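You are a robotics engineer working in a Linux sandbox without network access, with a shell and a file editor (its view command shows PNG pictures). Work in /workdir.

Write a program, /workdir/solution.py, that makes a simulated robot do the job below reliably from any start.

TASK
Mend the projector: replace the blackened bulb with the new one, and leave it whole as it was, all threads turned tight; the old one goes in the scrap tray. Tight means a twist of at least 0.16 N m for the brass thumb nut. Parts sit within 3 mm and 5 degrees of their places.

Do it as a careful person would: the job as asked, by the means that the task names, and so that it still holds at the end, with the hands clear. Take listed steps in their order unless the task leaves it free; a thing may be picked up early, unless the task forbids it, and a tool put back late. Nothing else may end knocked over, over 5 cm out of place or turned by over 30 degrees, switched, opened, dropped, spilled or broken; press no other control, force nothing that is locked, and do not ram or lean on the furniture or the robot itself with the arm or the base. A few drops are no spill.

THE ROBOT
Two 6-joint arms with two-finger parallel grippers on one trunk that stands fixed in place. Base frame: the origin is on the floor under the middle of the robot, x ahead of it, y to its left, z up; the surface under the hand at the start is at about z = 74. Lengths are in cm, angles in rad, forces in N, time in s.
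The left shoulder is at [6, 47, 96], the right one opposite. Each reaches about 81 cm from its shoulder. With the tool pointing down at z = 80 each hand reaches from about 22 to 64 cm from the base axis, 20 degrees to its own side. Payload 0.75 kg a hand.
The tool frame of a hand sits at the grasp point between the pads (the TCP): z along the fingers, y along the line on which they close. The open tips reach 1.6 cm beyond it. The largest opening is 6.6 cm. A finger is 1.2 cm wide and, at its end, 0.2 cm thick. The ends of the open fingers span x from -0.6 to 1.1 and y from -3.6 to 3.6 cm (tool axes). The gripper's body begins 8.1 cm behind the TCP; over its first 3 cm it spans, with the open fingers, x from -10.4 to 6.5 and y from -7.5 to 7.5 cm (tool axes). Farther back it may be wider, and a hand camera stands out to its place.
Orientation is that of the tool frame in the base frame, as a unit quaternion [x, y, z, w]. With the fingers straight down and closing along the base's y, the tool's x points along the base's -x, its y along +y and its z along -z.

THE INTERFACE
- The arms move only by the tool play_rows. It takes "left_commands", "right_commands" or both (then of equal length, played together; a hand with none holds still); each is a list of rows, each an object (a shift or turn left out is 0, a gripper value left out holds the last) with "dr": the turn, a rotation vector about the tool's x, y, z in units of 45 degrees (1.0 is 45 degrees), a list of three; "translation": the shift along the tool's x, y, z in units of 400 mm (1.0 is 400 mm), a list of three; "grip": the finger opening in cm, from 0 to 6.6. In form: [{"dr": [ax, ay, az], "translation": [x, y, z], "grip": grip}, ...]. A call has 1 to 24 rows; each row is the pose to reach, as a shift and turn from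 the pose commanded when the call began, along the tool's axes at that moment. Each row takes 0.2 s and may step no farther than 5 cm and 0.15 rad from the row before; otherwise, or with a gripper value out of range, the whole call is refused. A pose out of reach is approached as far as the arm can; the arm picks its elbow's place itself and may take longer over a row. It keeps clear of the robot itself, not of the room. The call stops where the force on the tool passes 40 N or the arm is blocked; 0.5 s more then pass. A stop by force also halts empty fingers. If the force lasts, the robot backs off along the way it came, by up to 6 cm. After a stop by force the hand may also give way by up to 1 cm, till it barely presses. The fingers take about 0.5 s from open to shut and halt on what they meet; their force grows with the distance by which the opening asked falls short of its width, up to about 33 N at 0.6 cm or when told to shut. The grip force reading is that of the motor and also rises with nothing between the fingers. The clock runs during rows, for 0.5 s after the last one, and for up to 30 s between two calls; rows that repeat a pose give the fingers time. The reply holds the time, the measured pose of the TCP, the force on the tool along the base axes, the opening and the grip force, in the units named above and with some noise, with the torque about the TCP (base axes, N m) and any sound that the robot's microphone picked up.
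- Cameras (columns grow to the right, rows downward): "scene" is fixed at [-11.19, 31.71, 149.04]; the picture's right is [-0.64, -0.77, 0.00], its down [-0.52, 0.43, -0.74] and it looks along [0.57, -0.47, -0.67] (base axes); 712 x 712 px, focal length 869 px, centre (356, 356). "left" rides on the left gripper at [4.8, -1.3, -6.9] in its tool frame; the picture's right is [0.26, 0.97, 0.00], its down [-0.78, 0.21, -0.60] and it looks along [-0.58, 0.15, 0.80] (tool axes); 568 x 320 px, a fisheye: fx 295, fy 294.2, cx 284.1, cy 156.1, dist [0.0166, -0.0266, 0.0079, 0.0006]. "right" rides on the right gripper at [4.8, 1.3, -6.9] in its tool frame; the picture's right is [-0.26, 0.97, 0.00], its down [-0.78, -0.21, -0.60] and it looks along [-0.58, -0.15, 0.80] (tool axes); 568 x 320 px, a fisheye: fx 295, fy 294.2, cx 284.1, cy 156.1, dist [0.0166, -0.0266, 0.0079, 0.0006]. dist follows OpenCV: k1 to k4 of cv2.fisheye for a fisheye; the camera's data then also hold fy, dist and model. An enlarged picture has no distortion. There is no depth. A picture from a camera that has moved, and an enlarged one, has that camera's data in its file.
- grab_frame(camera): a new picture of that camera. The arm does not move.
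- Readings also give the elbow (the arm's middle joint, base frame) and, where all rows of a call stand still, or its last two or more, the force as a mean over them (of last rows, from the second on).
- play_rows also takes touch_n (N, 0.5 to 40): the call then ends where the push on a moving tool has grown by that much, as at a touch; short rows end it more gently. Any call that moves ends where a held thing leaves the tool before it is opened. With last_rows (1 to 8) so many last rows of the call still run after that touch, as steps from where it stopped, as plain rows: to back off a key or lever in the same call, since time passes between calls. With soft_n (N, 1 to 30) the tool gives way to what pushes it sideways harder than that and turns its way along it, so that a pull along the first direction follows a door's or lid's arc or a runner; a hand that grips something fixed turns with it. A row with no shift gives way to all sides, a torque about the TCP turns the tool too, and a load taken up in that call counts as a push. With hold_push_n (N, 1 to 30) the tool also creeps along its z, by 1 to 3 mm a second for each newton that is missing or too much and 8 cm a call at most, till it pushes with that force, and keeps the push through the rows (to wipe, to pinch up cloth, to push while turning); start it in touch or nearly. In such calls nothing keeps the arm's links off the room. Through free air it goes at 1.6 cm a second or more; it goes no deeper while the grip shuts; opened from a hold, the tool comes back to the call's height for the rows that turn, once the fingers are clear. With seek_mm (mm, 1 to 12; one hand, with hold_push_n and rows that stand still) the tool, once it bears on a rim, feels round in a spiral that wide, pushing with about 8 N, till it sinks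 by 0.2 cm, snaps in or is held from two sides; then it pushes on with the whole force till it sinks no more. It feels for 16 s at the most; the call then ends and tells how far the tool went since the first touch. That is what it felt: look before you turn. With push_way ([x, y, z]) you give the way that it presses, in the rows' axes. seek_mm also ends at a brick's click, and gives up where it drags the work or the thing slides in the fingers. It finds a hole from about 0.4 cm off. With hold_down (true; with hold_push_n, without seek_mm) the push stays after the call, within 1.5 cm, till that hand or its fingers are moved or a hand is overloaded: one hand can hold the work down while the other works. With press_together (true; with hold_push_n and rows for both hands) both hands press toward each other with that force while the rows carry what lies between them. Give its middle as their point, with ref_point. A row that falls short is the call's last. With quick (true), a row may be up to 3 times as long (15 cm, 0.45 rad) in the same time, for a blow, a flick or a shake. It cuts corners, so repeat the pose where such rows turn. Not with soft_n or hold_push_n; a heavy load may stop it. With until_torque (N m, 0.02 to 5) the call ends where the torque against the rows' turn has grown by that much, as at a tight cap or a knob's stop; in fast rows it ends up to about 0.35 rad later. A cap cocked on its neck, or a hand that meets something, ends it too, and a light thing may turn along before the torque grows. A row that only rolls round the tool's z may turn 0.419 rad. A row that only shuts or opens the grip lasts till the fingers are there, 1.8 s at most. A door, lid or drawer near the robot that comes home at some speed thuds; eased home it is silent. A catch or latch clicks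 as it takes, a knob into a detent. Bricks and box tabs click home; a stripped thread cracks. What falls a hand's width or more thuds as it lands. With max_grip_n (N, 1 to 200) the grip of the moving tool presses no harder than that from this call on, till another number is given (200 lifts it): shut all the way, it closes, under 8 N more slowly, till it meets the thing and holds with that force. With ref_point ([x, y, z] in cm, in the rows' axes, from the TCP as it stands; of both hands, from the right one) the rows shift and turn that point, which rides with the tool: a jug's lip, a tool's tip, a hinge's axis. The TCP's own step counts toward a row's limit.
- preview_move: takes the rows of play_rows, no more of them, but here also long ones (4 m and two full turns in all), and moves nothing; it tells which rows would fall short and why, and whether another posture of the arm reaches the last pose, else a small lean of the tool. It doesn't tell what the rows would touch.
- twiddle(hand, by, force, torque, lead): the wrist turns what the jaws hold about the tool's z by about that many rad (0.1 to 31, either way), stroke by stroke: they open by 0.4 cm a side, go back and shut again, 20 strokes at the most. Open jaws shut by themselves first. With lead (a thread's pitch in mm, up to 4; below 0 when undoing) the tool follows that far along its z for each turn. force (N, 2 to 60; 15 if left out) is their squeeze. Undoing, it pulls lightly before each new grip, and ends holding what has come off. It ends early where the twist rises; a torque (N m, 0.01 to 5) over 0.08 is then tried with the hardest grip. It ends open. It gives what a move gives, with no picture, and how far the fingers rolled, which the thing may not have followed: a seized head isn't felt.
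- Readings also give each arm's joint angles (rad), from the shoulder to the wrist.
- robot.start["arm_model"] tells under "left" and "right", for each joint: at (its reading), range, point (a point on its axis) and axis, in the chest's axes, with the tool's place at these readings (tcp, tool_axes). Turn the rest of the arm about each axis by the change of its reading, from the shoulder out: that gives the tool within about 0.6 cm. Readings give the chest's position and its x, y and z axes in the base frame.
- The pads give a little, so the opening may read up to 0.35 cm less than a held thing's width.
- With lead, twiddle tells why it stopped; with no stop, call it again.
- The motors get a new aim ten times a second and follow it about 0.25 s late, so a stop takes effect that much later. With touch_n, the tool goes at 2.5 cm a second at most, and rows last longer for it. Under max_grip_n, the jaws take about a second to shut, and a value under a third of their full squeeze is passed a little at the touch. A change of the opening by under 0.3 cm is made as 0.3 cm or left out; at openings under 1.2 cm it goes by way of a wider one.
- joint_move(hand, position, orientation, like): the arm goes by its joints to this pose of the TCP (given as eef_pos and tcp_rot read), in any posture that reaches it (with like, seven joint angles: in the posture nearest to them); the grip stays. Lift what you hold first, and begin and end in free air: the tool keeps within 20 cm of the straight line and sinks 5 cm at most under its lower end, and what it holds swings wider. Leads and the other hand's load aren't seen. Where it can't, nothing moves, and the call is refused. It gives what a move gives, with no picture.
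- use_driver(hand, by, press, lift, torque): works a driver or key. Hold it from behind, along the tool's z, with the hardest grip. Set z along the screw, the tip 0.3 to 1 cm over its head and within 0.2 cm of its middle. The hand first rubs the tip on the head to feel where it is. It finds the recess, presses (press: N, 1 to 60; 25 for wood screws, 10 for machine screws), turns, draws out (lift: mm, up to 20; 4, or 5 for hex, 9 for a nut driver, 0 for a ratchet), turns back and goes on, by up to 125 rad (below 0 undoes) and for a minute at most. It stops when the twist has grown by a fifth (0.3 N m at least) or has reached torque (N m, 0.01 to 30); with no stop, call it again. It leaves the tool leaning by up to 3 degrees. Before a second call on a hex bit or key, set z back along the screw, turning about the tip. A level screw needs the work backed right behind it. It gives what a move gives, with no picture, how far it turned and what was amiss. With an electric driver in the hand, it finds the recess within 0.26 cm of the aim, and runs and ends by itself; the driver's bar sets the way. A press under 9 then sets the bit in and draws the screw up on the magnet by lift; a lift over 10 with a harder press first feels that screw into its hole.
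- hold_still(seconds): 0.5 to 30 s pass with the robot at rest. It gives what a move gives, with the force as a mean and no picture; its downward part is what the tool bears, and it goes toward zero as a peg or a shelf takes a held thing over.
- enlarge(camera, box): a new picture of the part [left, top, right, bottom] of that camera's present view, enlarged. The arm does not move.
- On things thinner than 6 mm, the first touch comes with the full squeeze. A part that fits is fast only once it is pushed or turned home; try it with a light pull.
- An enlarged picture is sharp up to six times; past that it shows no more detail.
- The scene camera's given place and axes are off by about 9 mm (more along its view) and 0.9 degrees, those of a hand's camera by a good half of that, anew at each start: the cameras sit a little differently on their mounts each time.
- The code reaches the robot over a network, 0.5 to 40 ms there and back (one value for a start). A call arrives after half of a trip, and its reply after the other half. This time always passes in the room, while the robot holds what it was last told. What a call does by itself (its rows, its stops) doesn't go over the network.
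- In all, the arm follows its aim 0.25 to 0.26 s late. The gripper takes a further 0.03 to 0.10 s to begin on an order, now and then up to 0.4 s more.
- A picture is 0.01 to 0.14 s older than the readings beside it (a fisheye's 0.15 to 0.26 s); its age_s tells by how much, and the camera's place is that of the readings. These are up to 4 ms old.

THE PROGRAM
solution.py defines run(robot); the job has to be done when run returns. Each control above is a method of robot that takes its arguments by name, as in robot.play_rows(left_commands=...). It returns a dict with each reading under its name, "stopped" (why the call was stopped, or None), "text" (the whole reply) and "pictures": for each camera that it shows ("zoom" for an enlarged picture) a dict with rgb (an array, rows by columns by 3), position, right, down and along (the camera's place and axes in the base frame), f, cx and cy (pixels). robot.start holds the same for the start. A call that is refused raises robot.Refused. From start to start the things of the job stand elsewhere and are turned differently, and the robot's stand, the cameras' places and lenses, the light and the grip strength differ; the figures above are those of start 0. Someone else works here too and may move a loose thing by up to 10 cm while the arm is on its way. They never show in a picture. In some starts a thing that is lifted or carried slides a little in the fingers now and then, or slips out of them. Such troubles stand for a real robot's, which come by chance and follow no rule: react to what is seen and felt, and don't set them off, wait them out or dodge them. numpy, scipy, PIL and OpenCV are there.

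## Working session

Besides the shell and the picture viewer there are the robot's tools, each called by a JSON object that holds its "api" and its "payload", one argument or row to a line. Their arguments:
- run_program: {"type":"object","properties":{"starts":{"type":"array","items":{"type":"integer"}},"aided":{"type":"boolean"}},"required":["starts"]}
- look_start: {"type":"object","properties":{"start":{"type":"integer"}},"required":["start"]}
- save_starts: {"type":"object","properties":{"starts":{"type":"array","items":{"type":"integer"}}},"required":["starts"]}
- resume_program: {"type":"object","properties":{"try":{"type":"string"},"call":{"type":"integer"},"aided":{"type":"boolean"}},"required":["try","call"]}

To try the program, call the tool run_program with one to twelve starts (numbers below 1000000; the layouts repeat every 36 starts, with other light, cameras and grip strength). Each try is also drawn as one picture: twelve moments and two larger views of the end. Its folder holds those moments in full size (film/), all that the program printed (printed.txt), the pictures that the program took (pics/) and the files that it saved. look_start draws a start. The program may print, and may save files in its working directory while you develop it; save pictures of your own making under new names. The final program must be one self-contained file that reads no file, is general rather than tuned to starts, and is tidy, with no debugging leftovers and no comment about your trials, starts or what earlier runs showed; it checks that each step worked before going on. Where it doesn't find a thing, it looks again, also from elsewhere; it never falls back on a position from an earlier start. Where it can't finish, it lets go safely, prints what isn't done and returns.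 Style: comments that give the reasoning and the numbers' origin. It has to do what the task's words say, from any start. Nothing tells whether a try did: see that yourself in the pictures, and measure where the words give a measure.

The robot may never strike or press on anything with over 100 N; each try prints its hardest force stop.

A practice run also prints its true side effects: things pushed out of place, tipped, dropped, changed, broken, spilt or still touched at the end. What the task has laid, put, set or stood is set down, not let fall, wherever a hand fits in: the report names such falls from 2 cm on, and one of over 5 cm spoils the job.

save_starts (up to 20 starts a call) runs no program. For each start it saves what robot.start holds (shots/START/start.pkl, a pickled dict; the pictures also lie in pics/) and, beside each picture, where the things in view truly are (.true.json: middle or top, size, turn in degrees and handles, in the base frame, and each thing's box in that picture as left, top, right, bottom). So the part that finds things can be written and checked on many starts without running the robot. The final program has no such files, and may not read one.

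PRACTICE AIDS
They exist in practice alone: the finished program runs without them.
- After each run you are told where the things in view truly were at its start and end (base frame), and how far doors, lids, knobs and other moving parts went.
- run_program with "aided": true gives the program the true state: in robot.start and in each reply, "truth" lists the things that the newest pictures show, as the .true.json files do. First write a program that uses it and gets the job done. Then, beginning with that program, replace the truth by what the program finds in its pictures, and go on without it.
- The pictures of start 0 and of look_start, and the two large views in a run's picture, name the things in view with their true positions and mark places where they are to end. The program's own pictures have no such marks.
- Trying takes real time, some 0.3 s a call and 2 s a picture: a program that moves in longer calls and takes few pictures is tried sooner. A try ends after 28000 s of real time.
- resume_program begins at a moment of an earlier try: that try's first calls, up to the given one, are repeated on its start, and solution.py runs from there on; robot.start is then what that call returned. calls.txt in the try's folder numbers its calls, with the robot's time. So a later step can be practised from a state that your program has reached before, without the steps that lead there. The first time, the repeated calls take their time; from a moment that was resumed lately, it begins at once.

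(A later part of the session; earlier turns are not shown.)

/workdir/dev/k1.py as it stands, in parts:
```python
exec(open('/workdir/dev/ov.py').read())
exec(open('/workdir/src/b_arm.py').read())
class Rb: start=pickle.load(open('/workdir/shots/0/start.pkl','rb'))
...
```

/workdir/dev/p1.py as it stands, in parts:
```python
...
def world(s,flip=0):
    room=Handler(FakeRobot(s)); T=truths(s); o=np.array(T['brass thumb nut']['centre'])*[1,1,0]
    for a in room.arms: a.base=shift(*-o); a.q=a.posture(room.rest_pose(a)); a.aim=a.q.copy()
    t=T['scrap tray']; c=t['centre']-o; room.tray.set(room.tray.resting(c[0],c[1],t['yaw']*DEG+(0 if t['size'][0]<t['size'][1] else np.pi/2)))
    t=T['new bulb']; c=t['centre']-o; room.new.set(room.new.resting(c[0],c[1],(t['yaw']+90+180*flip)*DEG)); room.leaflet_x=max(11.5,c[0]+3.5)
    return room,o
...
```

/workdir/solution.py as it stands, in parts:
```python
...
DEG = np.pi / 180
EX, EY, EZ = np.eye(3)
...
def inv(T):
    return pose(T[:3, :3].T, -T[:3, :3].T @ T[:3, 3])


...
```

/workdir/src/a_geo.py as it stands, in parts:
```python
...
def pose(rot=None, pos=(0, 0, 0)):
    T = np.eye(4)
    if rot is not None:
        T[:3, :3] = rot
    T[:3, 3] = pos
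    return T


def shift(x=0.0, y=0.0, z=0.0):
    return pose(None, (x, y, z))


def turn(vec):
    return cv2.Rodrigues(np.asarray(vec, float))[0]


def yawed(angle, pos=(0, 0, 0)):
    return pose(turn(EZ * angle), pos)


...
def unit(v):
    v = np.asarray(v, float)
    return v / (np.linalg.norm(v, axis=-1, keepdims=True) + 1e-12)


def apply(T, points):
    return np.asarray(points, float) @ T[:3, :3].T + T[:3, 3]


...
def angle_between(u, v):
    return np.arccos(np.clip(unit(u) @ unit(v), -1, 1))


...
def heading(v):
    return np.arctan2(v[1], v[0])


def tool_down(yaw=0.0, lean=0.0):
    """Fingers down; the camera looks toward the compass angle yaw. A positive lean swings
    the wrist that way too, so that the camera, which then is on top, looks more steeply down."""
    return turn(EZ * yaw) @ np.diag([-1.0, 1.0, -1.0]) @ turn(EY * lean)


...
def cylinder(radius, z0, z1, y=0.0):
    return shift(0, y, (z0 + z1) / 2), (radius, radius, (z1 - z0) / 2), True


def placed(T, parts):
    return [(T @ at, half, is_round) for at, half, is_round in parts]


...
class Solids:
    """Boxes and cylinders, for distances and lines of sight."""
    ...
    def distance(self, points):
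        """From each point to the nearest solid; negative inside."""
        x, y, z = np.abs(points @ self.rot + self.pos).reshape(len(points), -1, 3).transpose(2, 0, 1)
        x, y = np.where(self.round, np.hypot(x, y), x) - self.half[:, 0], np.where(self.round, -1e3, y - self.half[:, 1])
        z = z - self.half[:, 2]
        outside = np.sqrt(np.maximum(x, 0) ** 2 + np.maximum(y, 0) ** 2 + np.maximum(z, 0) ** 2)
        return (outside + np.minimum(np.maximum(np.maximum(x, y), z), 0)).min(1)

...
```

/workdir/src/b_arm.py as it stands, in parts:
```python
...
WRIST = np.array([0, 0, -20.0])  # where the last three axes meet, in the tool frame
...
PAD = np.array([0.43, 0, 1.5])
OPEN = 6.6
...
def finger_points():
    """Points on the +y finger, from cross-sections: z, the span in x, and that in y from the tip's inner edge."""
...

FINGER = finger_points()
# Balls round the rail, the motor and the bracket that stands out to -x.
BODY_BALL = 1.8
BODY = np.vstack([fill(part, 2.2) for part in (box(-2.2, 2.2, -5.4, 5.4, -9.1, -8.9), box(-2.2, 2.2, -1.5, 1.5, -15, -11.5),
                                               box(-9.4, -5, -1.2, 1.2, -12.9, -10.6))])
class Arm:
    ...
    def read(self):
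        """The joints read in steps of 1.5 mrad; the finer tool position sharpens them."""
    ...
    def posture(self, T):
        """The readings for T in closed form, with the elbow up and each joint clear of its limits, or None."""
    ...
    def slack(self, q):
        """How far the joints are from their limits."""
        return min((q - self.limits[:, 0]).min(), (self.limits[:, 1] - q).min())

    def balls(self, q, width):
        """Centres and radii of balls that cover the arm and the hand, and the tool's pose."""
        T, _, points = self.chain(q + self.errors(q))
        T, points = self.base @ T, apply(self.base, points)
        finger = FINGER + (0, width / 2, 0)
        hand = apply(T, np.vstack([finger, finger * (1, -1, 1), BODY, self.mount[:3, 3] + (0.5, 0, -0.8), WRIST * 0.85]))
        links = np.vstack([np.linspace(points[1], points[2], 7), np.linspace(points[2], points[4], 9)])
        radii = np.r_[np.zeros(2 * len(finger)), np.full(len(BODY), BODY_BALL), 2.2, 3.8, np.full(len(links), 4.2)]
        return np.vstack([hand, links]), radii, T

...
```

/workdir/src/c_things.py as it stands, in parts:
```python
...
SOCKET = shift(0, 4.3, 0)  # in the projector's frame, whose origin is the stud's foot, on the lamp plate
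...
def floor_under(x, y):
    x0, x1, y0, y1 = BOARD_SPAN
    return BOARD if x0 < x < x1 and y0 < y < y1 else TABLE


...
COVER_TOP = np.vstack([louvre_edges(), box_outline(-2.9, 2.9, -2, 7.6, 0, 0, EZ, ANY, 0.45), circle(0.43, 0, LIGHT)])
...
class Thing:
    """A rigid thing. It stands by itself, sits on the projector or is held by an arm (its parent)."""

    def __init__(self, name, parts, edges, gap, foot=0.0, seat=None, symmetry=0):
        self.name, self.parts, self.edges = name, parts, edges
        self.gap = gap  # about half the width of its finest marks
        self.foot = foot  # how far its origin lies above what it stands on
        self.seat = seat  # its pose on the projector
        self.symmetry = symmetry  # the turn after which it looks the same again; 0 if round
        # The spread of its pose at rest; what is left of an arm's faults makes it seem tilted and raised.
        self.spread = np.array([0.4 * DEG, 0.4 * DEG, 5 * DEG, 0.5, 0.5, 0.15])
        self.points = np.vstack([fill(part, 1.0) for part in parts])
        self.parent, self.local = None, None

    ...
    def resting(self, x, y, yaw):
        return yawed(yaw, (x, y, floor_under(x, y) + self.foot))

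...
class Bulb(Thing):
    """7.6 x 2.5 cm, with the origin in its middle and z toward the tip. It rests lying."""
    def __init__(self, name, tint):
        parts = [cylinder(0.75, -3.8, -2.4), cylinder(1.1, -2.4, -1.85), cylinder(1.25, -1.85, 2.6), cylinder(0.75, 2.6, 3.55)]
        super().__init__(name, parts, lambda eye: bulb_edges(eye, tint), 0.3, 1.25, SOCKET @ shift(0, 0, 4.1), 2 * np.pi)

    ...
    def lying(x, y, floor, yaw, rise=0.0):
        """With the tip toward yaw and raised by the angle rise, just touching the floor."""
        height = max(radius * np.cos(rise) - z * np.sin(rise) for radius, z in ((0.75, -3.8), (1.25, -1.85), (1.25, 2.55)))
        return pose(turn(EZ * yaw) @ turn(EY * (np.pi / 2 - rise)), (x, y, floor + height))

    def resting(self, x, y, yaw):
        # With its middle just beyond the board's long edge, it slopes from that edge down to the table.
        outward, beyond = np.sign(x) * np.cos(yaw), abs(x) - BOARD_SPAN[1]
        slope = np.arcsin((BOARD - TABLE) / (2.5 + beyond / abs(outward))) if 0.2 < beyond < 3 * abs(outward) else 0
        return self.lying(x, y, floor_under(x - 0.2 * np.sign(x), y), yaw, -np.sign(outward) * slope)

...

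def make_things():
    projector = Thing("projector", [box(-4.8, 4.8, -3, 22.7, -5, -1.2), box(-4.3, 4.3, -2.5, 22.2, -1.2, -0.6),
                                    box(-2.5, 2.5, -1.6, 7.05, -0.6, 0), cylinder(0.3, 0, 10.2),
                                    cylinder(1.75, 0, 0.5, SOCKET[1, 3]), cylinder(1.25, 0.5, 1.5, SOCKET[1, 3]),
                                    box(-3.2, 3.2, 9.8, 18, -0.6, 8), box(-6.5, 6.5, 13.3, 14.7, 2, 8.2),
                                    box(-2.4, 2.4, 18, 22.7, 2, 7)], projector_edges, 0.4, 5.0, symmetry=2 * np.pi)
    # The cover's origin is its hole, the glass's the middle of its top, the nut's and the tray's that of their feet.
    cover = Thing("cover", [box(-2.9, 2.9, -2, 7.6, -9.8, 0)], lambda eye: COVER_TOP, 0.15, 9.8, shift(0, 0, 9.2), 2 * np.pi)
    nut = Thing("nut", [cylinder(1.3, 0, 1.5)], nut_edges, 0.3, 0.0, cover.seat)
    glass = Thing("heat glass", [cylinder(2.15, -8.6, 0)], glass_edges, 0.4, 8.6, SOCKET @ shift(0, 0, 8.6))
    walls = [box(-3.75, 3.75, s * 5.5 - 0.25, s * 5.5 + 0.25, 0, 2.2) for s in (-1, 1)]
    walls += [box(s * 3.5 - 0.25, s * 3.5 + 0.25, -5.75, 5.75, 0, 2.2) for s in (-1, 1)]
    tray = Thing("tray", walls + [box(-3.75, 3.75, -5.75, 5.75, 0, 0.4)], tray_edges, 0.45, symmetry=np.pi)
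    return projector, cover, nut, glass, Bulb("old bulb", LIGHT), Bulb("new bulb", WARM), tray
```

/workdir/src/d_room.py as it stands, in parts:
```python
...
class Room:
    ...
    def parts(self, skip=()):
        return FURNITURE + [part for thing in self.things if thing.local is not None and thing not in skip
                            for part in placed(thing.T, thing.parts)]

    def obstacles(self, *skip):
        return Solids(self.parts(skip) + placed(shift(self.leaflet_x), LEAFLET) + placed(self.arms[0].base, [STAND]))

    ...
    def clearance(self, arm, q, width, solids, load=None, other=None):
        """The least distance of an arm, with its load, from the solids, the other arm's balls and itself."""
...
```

```bash
cd /workdir && cat > src/e_job.py <<'E'


# ------------------------------------------------------------------ handling

# A way to hold a thing: the tool's pose in its frame, its width between the pads, the opening
# to go round it with, and how far it reaches past the fingertips toward the hand.
Grasp = namedtuple("Grasp", "cost T width opening depth")
HOVER = 2.5  # cm of air under the fingers or their load before they go down
CENTRED = -np.arctan2(PAD[0], PAD[2] - WRIST[2])  # the lean that puts the wrist right over the pads' middle


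def pads_at(point, yaw=0.0, lean=0.0):
    """The tool's pose with the pads' middle at a point."""
    return pose(tool_down(yaw, lean), point) @ shift(*-PAD)


def from_above(point, width, opening, depth, leans, yaws=(0,)):
    """Grasps of an upright thing whose top is at the point. A lean helps only with reach, so it costs."""
    return [Grasp(2 * i / len(leans), pads_at(point - EZ * depth, yaw * DEG, CENTRED + lean * DEG), width, opening, depth)
            for i, lean in enumerate(leans) for yaw in yaws]


def across_bulb(leans, places):
    """Grasps across a bulb, 3 mm behind the fingertips, at places (z, width) along it. Going
    down a little to one side lets a finger into a narrow gap; the bulb just rolls over to it."""
    return sorted((Grasp(abs(abs(lean) - 72) / 40 + abs(z - 0.3) / 2 + 3 * abs(side),
                         pads_at((0, side, z), 0, lean * DEG) @ shift(0, 0, 0.2), width, width + 1.0 - abs(side), 1.6)
                   for lean in leans for z, width in places for side in (0, -0.25, 0.25)), key=lambda grasp: grasp.cost)


ON_GLASS = [(0.3, 2.5), (1.5, 2.5), (-0.9, 2.5)]
GRASPS = {"nut": from_above(EZ * 1.5, 2.6, 4.2, 1.0, (0, -3, -6, 3, 6, -12)),
          "cover": from_above(EY * 2.8, 5.8, OPEN, 3.0, (0, -12, 12, -22, -32), (-90, 90)),
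          "heat glass": from_above(EZ * 0, 4.3, 6.2, 3.0, (0, -10, 10, -20, 20, -30)),
          "standing bulb": from_above(EZ * 3.8, 2.5, 4.0, 2.4, (0, -5, -10, 5, 10, -18)),
          # With the camera on the side of the tip, it is on top and sees the socket when the bulb is stood up.
          "bulb to stand": across_bulb((50, 65, 78), ON_GLASS),
          "lying bulb": across_bulb([s * a for a in (60, 75, 90, 105, 120) for s in (1, -1)], ON_GLASS + [(2.3, 2.5), (-3.1, 1.5)])}


def spins(options, step):
    """For (cost, pose) options of a round thing, all the poses in which it fills the same places."""
    turns = [yawed(angle * DEG) for angle in range(0, 360, step)]
    return [(cost, T @ spin) for cost, T in options for spin in turns]


def pinched(local):
    """Where a thing in the tool frame comes to lie when the fingers shut on it: midway, along the pads."""
    axis = local[:3, 2]
    T = shift(*PAD) @ pose(turn(np.cross(axis, unit(axis * [1, 0, 1])))) @ shift(*-PAD) @ local
    return shift(0, -T[1, 3]) @ T


class Handler(Room):
    """Plans and makes the moves that take a thing and put it somewhere else."""

    def spots(self, thing, wish):
        """Free places on the board, and on the table before it, each with a cost; the best first."""
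        standing = Solids(self.parts([thing])[2:])
        options = []
        for x, y in itertools.product((-14, -6.5, -3, 0, 3, 6), np.arange(-18, 37, 3)):
            for yaw in np.arange(0, thing.symmetry, 45 * DEG) if thing.symmetry else [0]:
                T = thing.resting(x, y, yaw)
                T = shift(*(T[:3, 3] - apply(T, thing.points.mean(0)))[:2]) @ T
                points = apply(T, thing.points[::3])
                low, high = points.min(0) - 0.6, points.max(0) + 0.6
                gap = standing.distance(points).min()
                if gap > 1.4 and floor_under(*low[:2]) == floor_under(*high[:2]) == floor_under(x, y):
                    options.append((0.08 * np.hypot(x - wish[0], y - wish[1]) + 2 / min(gap, 4), T))
        return sorted(options, key=lambda option: option[0])

    def strain(self, arm, T, width, solids, other=None):
        """A cost for a pose that grows as it nears an obstacle or a joint's limit."""
        q = arm.posture(T) if T[2, 2] < 0 and solids.distance(apply(T, finger_pair(width)[::3])).min() > 0.1 else None
        gap = 0 if q is None else self.clearance(arm, q, width, solids, None, other)
        return 0.5 / min(gap, 2.5) + 0.04 / (arm.slack(q) + 0.02) if gap > 0.1 else np.inf

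    def cheapest(self, arm, thing, options, grasp, lift, limit=np.inf):
        """Of a thing's poses, the one at which an arm best comes to it, holds it and lifts it; with the cost."""
        solids, best = self.obstacles(thing), (limit, None)
        for cost, T in sorted(options, key=lambda option: option[0]):
            tool = T @ grasp.T
            for X, width in ((tool, grasp.opening), (shift(0, 0, lift) @ tool, grasp.width),
                             (tool @ shift(0, 0, -grasp.depth - HOVER), grasp.opening)):
                if cost < best[0]:
                    cost += self.strain(arm, X, width, solids)
            if cost < best[0]:
                best = (cost, T)
        return best

    def plan(self, thing, grasps, goals, lift):
        """The arm and the grasp that serve best both to take a thing and to put it at one of the goals,
        coming down by lift. None if there are none."""
        starts = [(0.0, thing.T)] if thing is self.cover else spins([(0.0, thing.T)], 10)
        rise = thing.lift if thing.parent is self.projector else HOVER
        least, best = np.inf, None
        for grasp, arm in itertools.product(grasps, self.arms):
            take, start = self.cheapest(arm, thing, starts, grasp, rise, least - grasp.cost - 0.6)
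            if start is not None:
                held = grasp._replace(T=inv(pinched(inv(grasp.T))))
                put, goal = self.cheapest(arm, thing, goals, held, lift, least - grasp.cost - take)
                if goal is not None:
                    least, best = grasp.cost + take + put, (arm, grasp._replace(T=inv(thing.T) @ start @ grasp.T))
        return best

    def way_stations(self, bulb, grasps, goals, lift):
        """Places to lay a bulb from which it can be brought to one of the goals."""
        ways = [(arm, grasp) for grasp in grasps[:3] for arm in self.arms
                if self.cheapest(arm, bulb, goals, grasp, lift)[1] is not None]
        stations = []
        for cost, T in self.spots(bulb, (-6, -4))[:160]:
            onward = [self.cheapest(arm, bulb, spins([(cost + grasp.cost, T)], 180), grasp, HOVER)[0] for arm, grasp in ways]
            stations.append((min(onward, default=np.inf), T))
        return sorted((station for station in stations if station[0] < np.inf), key=lambda station: station[0])[:24]

    def tray_places(self):
        """Places for a bulb along the tray's floor, which is 6.6 x 10.6 cm."""
        x, y, z = self.tray.T[:3, 3]
        return [(abs(off) / 15, Bulb.lying(x, y, z + 0.4, self.tray.yaw(self.tray.T) + (side + off) * DEG))
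                for side in (90, -90) for off in (0, -20, 20)]

    @staticmethod
    def sloping(places):
        """For a bulb that is held by its tip: the lying poses with that end raised. It then sinks by 1.6 cm at most."""
        return [(cost + rise / 8, Bulb.lying(T[0, 3], T[1, 3], T[2, 3] - 1.25, heading(T[:3, 2]), rise * DEG))
                for cost, T in places for rise in (18, 26, 34)]
E
python3 - <<'E'
s=open('/workdir/src/b_arm.py').read()
s=s.replace('''FINGER = finger_points()
''','''def finger_pair(width):
    finger = FINGER + (0, width / 2, 0)
    return np.vstack([finger, finger * (1, -1, 1)])


FINGER = finger_points()
''')
s=s.replace('''        finger = FINGER + (0, width / 2, 0)
        hand = apply(T, np.vstack([finger, finger * (1, -1, 1), BODY,''','''        hand = apply(T, np.vstack([finger_pair(width), BODY,''').replace("np.zeros(2 * len(finger))","np.zeros(2 * len(FINGER))")
open('/workdir/src/b_arm.py','w').write(s)
s=open('/workdir/src/c_things.py').read()
s=s.replace("def __init__(self, name, parts, edges, gap, foot=0.0, seat=None, symmetry=0):","def __init__(self, name, parts, edges, gap, foot=0.0, symmetry=0, seat=None, lift=0.0, squeeze=0):")
s=s.replace("        self.seat = seat  # its pose on the projector\n","")
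s=s.replace("0 if round\n","0 if round\n        self.seat, self.lift = seat, lift  # its pose on the projector, and how far it must rise to come free\n        self.squeeze = squeeze  # N\n")
s=s.replace("0.3, 1.25, SOCKET @ shift(0, 0, 4.1), 2 * np.pi)","gap=0.3, foot=1.25, symmetry=2 * np.pi,\n                         seat=SOCKET @ shift(0, 0, 4.1), lift=3.0, squeeze=20)")
a=s.index("def make_things")
s=s[:a]+'''def make_things():
    body = [box(-4.8, 4.8, -3, 22.7, -5, -1.2), box(-4.3, 4.3, -2.5, 22.2, -1.2, -0.6),  # the base, rounded on top
            box(-2.5, 2.5, -1.6, 7.05, -0.6, 0), cylinder(0.3, 0, 10.2),  # lamp plate and stud
            *placed(SOCKET, [cylinder(1.75, 0, 0.5), cylinder(1.25, 0.5, 1.5)]),
            box(-3.2, 3.2, 9.8, 18, -0.6, 8), box(-6.5, 6.5, 13.3, 14.7, 2, 8.2), box(-2.4, 2.4, 18, 22.7, 2, 7)]  # the optics
    projector = Thing("projector", body, projector_edges, gap=0.4, foot=5.0, symmetry=2 * np.pi)
    # The cover's origin is its hole, the glass's the middle of its top, the nut's and the tray's that of their feet.
    cover = Thing("cover", [box(-2.9, 2.9, -2, 7.6, -9.8, 0)], lambda eye: COVER_TOP, gap=0.15, foot=9.8, symmetry=2 * np.pi,
                  seat=shift(0, 0, 9.2), lift=11.8, squeeze=25)
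    nut = Thing("nut", [cylinder(1.3, 0, 1.5)], nut_edges, gap=0.3, seat=cover.seat, lift=2.2, squeeze=12)
    glass = Thing("heat glass", [cylinder(2.15, -8.6, 0)], glass_edges, gap=0.4, foot=8.6,
                  seat=SOCKET @ shift(0, 0, 8.6), lift=9.2, squeeze=14)
    walls = [box(-3.75, 3.75, s * 5.5 - 0.25, s * 5.5 + 0.25, 0, 2.2) for s in (-1, 1)]
    walls += [box(s * 3.5 - 0.25, s * 3.5 + 0.25, -5.75, 5.75, 0, 2.2) for s in (-1, 1)]
    tray = Thing("tray", walls + [box(-3.75, 3.75, -5.75, 5.75, 0, 0.4)], tray_edges, gap=0.45, symmetry=np.pi)
    return projector, cover, nut, glass, Bulb("old bulb", LIGHT), Bulb("new bulb", WARM), tray
'''
open('/workdir/src/c_things.py','w').write(s)
E
cat > dev/p2.py <<'E'
exec(open('/workdir/dev/p1.py').read().split("if __name__")[0])
def desc(room,th,p):
    if p is None: return 'NONE'
    a,g=p; G=g.T; T=th.T@G
    return f"{a.side[0]} l{np.degrees(angle_between(G[:3,2],-EZ)):.0f} t{np.degrees(angle_between(T[:3,2],-EZ)):.0f} z{apply(G,PAD)[2]:.1f} g{room.clearance(a,a.posture(T),g.opening,room.obstacles(th)):.2f}"
for s in map(int,sys.argv[1:]):
    out=f'{s}'; t0=time.time()
    room,o=world(s)
    for th in (room.nut,room.cover,room.glass): th.parent=th.local=None
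    th=room.old; goals=spins(room.sloping(room.tray_places()),30); p=room.plan(th,GRASPS['standing bulb'],goals,HOVER); out+=' old '+desc(room,th,p)
    if p: c,g=room.cheapest(p[0],th,goals,p[1],HOVER); out+=f' rise{np.degrees(np.arcsin(g[2,2])):.0f}'
    else:
        st=room.way_stations(th,GRASPS['lying bulb'],spins(room.tray_places(),30),HOVER); goals=spins(room.sloping(st),30)
        p=room.plan(th,GRASPS['standing bulb'],goals,HOVER); out+=f' via {len(st)} '+desc(room,th,p)
        if p: c,g=room.cheapest(p[0],th,goals,p[1],HOVER); out+=f' {g[:2,3].round()} rise{np.degrees(np.arcsin(g[2,2])):.0f}'
    out+=f' {time.time()-t0:.0f}s'
    for flip in (0,1):
        t0=time.time(); room,o=world(s,flip)
        for th in (room.nut,room.cover,room.glass,room.old): th.parent=th.local=None
        th=room.new; seats=spins([(0,room.projector.T@th.seat)],15); p=room.plan(th,GRASPS['bulb to stand'],seats,3)
        if p: out+=' || '+desc(room,th,p)
        else:
            st=room.way_stations(th,GRASPS['bulb to stand'],seats,3); goals=spins(st,20)
            p=room.plan(th,GRASPS['lying bulb'],goals,HOVER); out+=f' || via {len(st)} '+desc(room,th,p)
            if p: c,g=room.cheapest(p[0],th,goals,p[1],HOVER); out+=f' {g[:2,3].round()}'
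        out+=f' {time.time()-t0:.0f}s'
    print(out,flush=True)
E
python3 dev/p2.py $(seq 0 17) > /tmp/o1 2>&1 &  python3 dev/p2.py $(seq 18 35) > /tmp/o2 2>&1; wait; cat /tmp/o1 /tmp/o2
```

```text
0 old l l1 t1 z1.4 g2.88 rise34 1s || via 24 l l90 t10 z-0.9 g0.64 [ 6. 30.] 4s || r l65 t27 z0.2 g0.45 0s
1 old l l9 t9 z1.4 g2.61 rise34 1s || r l65 t25 z0.2 g0.79 1s || r l65 t25 z0.2 g0.49 0s
2 old l l1 t1 z1.4 g2.88 rise34 1s || via 24 r l90 t20 z2.3 g0.30 [ -6. -12.] 1s || via 24 r l75 t25 z-3.2 g0.39 [-6. -9.] 2s
3 old l l1 t1 z1.4 g2.88 rise34 1s || l l78 t12 z0.3 g0.79 0s || l l78 t23 z-0.9 g0.36 0s
4 old r l19 t19 z1.4 g1.86 rise34 1s || r l78 t12 z0.3 g0.88 0s || r l78 t12 z0.3 g0.88 0s
5 old l l19 t19 z1.4 g2.19 rise34 1s || r l65 t25 z0.2 g0.79 0s || via 24 r l105 t15 z0.4 g0.85 [-14.   0.] 3s
6 old r l9 t9 z1.4 g2.31 rise26 2s || l l78 t32 z0.3 g0.14 1s || r l78 t16 z0.3 g0.53 1s
7 old l l19 t19 z1.4 g2.18 rise34 2s || via 24 r l105 t15 z0.4 g0.86 [-14.  -3.] 9s || r l65 t25 z0.2 g0.79 1s
8 old r l9 t9 z1.4 g2.31 rise26 2s || r l65 t27 z-1.0 g0.43 2s || r l65 t27 z0.2 g0.39 1s
9 old l l1 t1 z1.4 g2.88 rise34 2s || l l78 t23 z0.3 g0.24 0s || r l78 t16 z0.3 g0.54 0s
10 old r l19 t19 z1.4 g1.87 rise26 2s || r l50 t40 z1.4 g0.60 1s || via 24 r l90 t10 z-3.1 g0.73 [-14.  -3.] 6s
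11 old l l9 t9 z1.4 g3.18 rise34 1s || via 24 r l105 t15 z2.4 g0.47 [-14.  -3.] 3s || r l65 t27 z0.2 g0.15 0s
12 old l l9 t9 z1.4 g2.61 rise34 1s || via 24 r l105 t25 z0.4 g0.22 [-14.  -3.] 4s || r l65 t32 z0.2 g0.28 0s
13 old r l19 t19 z1.4 g1.88 rise18 1s || r l78 t12 z0.3 g0.88 1s || r l78 t12 z0.3 g0.88 0s
14 old l l11 t11 z1.4 g2.63 rise34 1s || l l78 t16 z0.3 g0.54 0s || r l65 t25 z0.2 g0.78 0s
15 old l l9 t9 z1.4 g2.61 rise34 1s || r l65 t27 z0.2 g0.29 1s || r l65 t32 z0.2 g0.28 1s
16 old l l9 t9 z1.4 g2.61 rise34 1s || r l65 t27 z-1.0 g0.31 1s || r l65 t25 z0.2 g0.80 0s
17 old l l1 t1 z1.4 g2.88 rise34 1s || r l65 t25 z0.2 g0.79 0s || via 24 r l105 t18 z0.4 g0.52 [-14.  -6.] 4s
18 old l l11 t11 z1.4 g2.62 rise34 1s || via 24 r l105 t25 z-3.0 g0.38 [-14.  -6.] 4s || via 24 r l75 t25 z2.2 g0.18 [-14.  -9.] 2s
19 old l l1 t1 z1.4 g2.87 rise26 1s || via 24 NONE 2s || via 24 NONE 2s
20 old l l1 t1 z1.4 g2.88 rise34 1s || via 24 l l90 t17 z-3.1 g0.91 [-6. -9.] 2s || l l50 t28 z1.4 g0.21 0s
21 old l l1 t1 z1.4 g2.88 rise34 1s || r l78 t16 z0.3 g0.55 0s || l l65 t27 z0.2 g0.45 0s
22 old l l19 t19 z1.4 g2.01 rise34 1s || l l78 t16 z-0.9 g0.10 0s || l l50 t40 z1.4 g0.72 0s
23 old l l1 t1 z1.4 g2.88 rise26 1s || l l78 t12 z0.3 g0.88 1s || r l65 t25 z0.2 g0.65 2s
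24 old l l1 t1 z1.4 g2.88 rise34 2s || r l65 t25 z1.4 g0.73 0s || via 24 l l90 t20 z-0.9 g0.33 [-14.   0.] 5s
25 old l l1 t1 z1.4 g2.88 rise26 2s || via 24 r l90 t20 z-3.1 g0.50 [-14.  -9.] 6s || via 24 r l75 t25 z2.2 g0.14 [-14.  -6.] 3s
Traceback (most recent call last):
  File "/workdir/dev/p2.py", line 25, in <module>
    if p: c,g=room.cheapest(p[0],th,goals,p[1],HOVER); out+=f' {g[:2,3].round()}'
                                                                ~^^^^^^
TypeError: 'NoneType' object is not subscriptable
```

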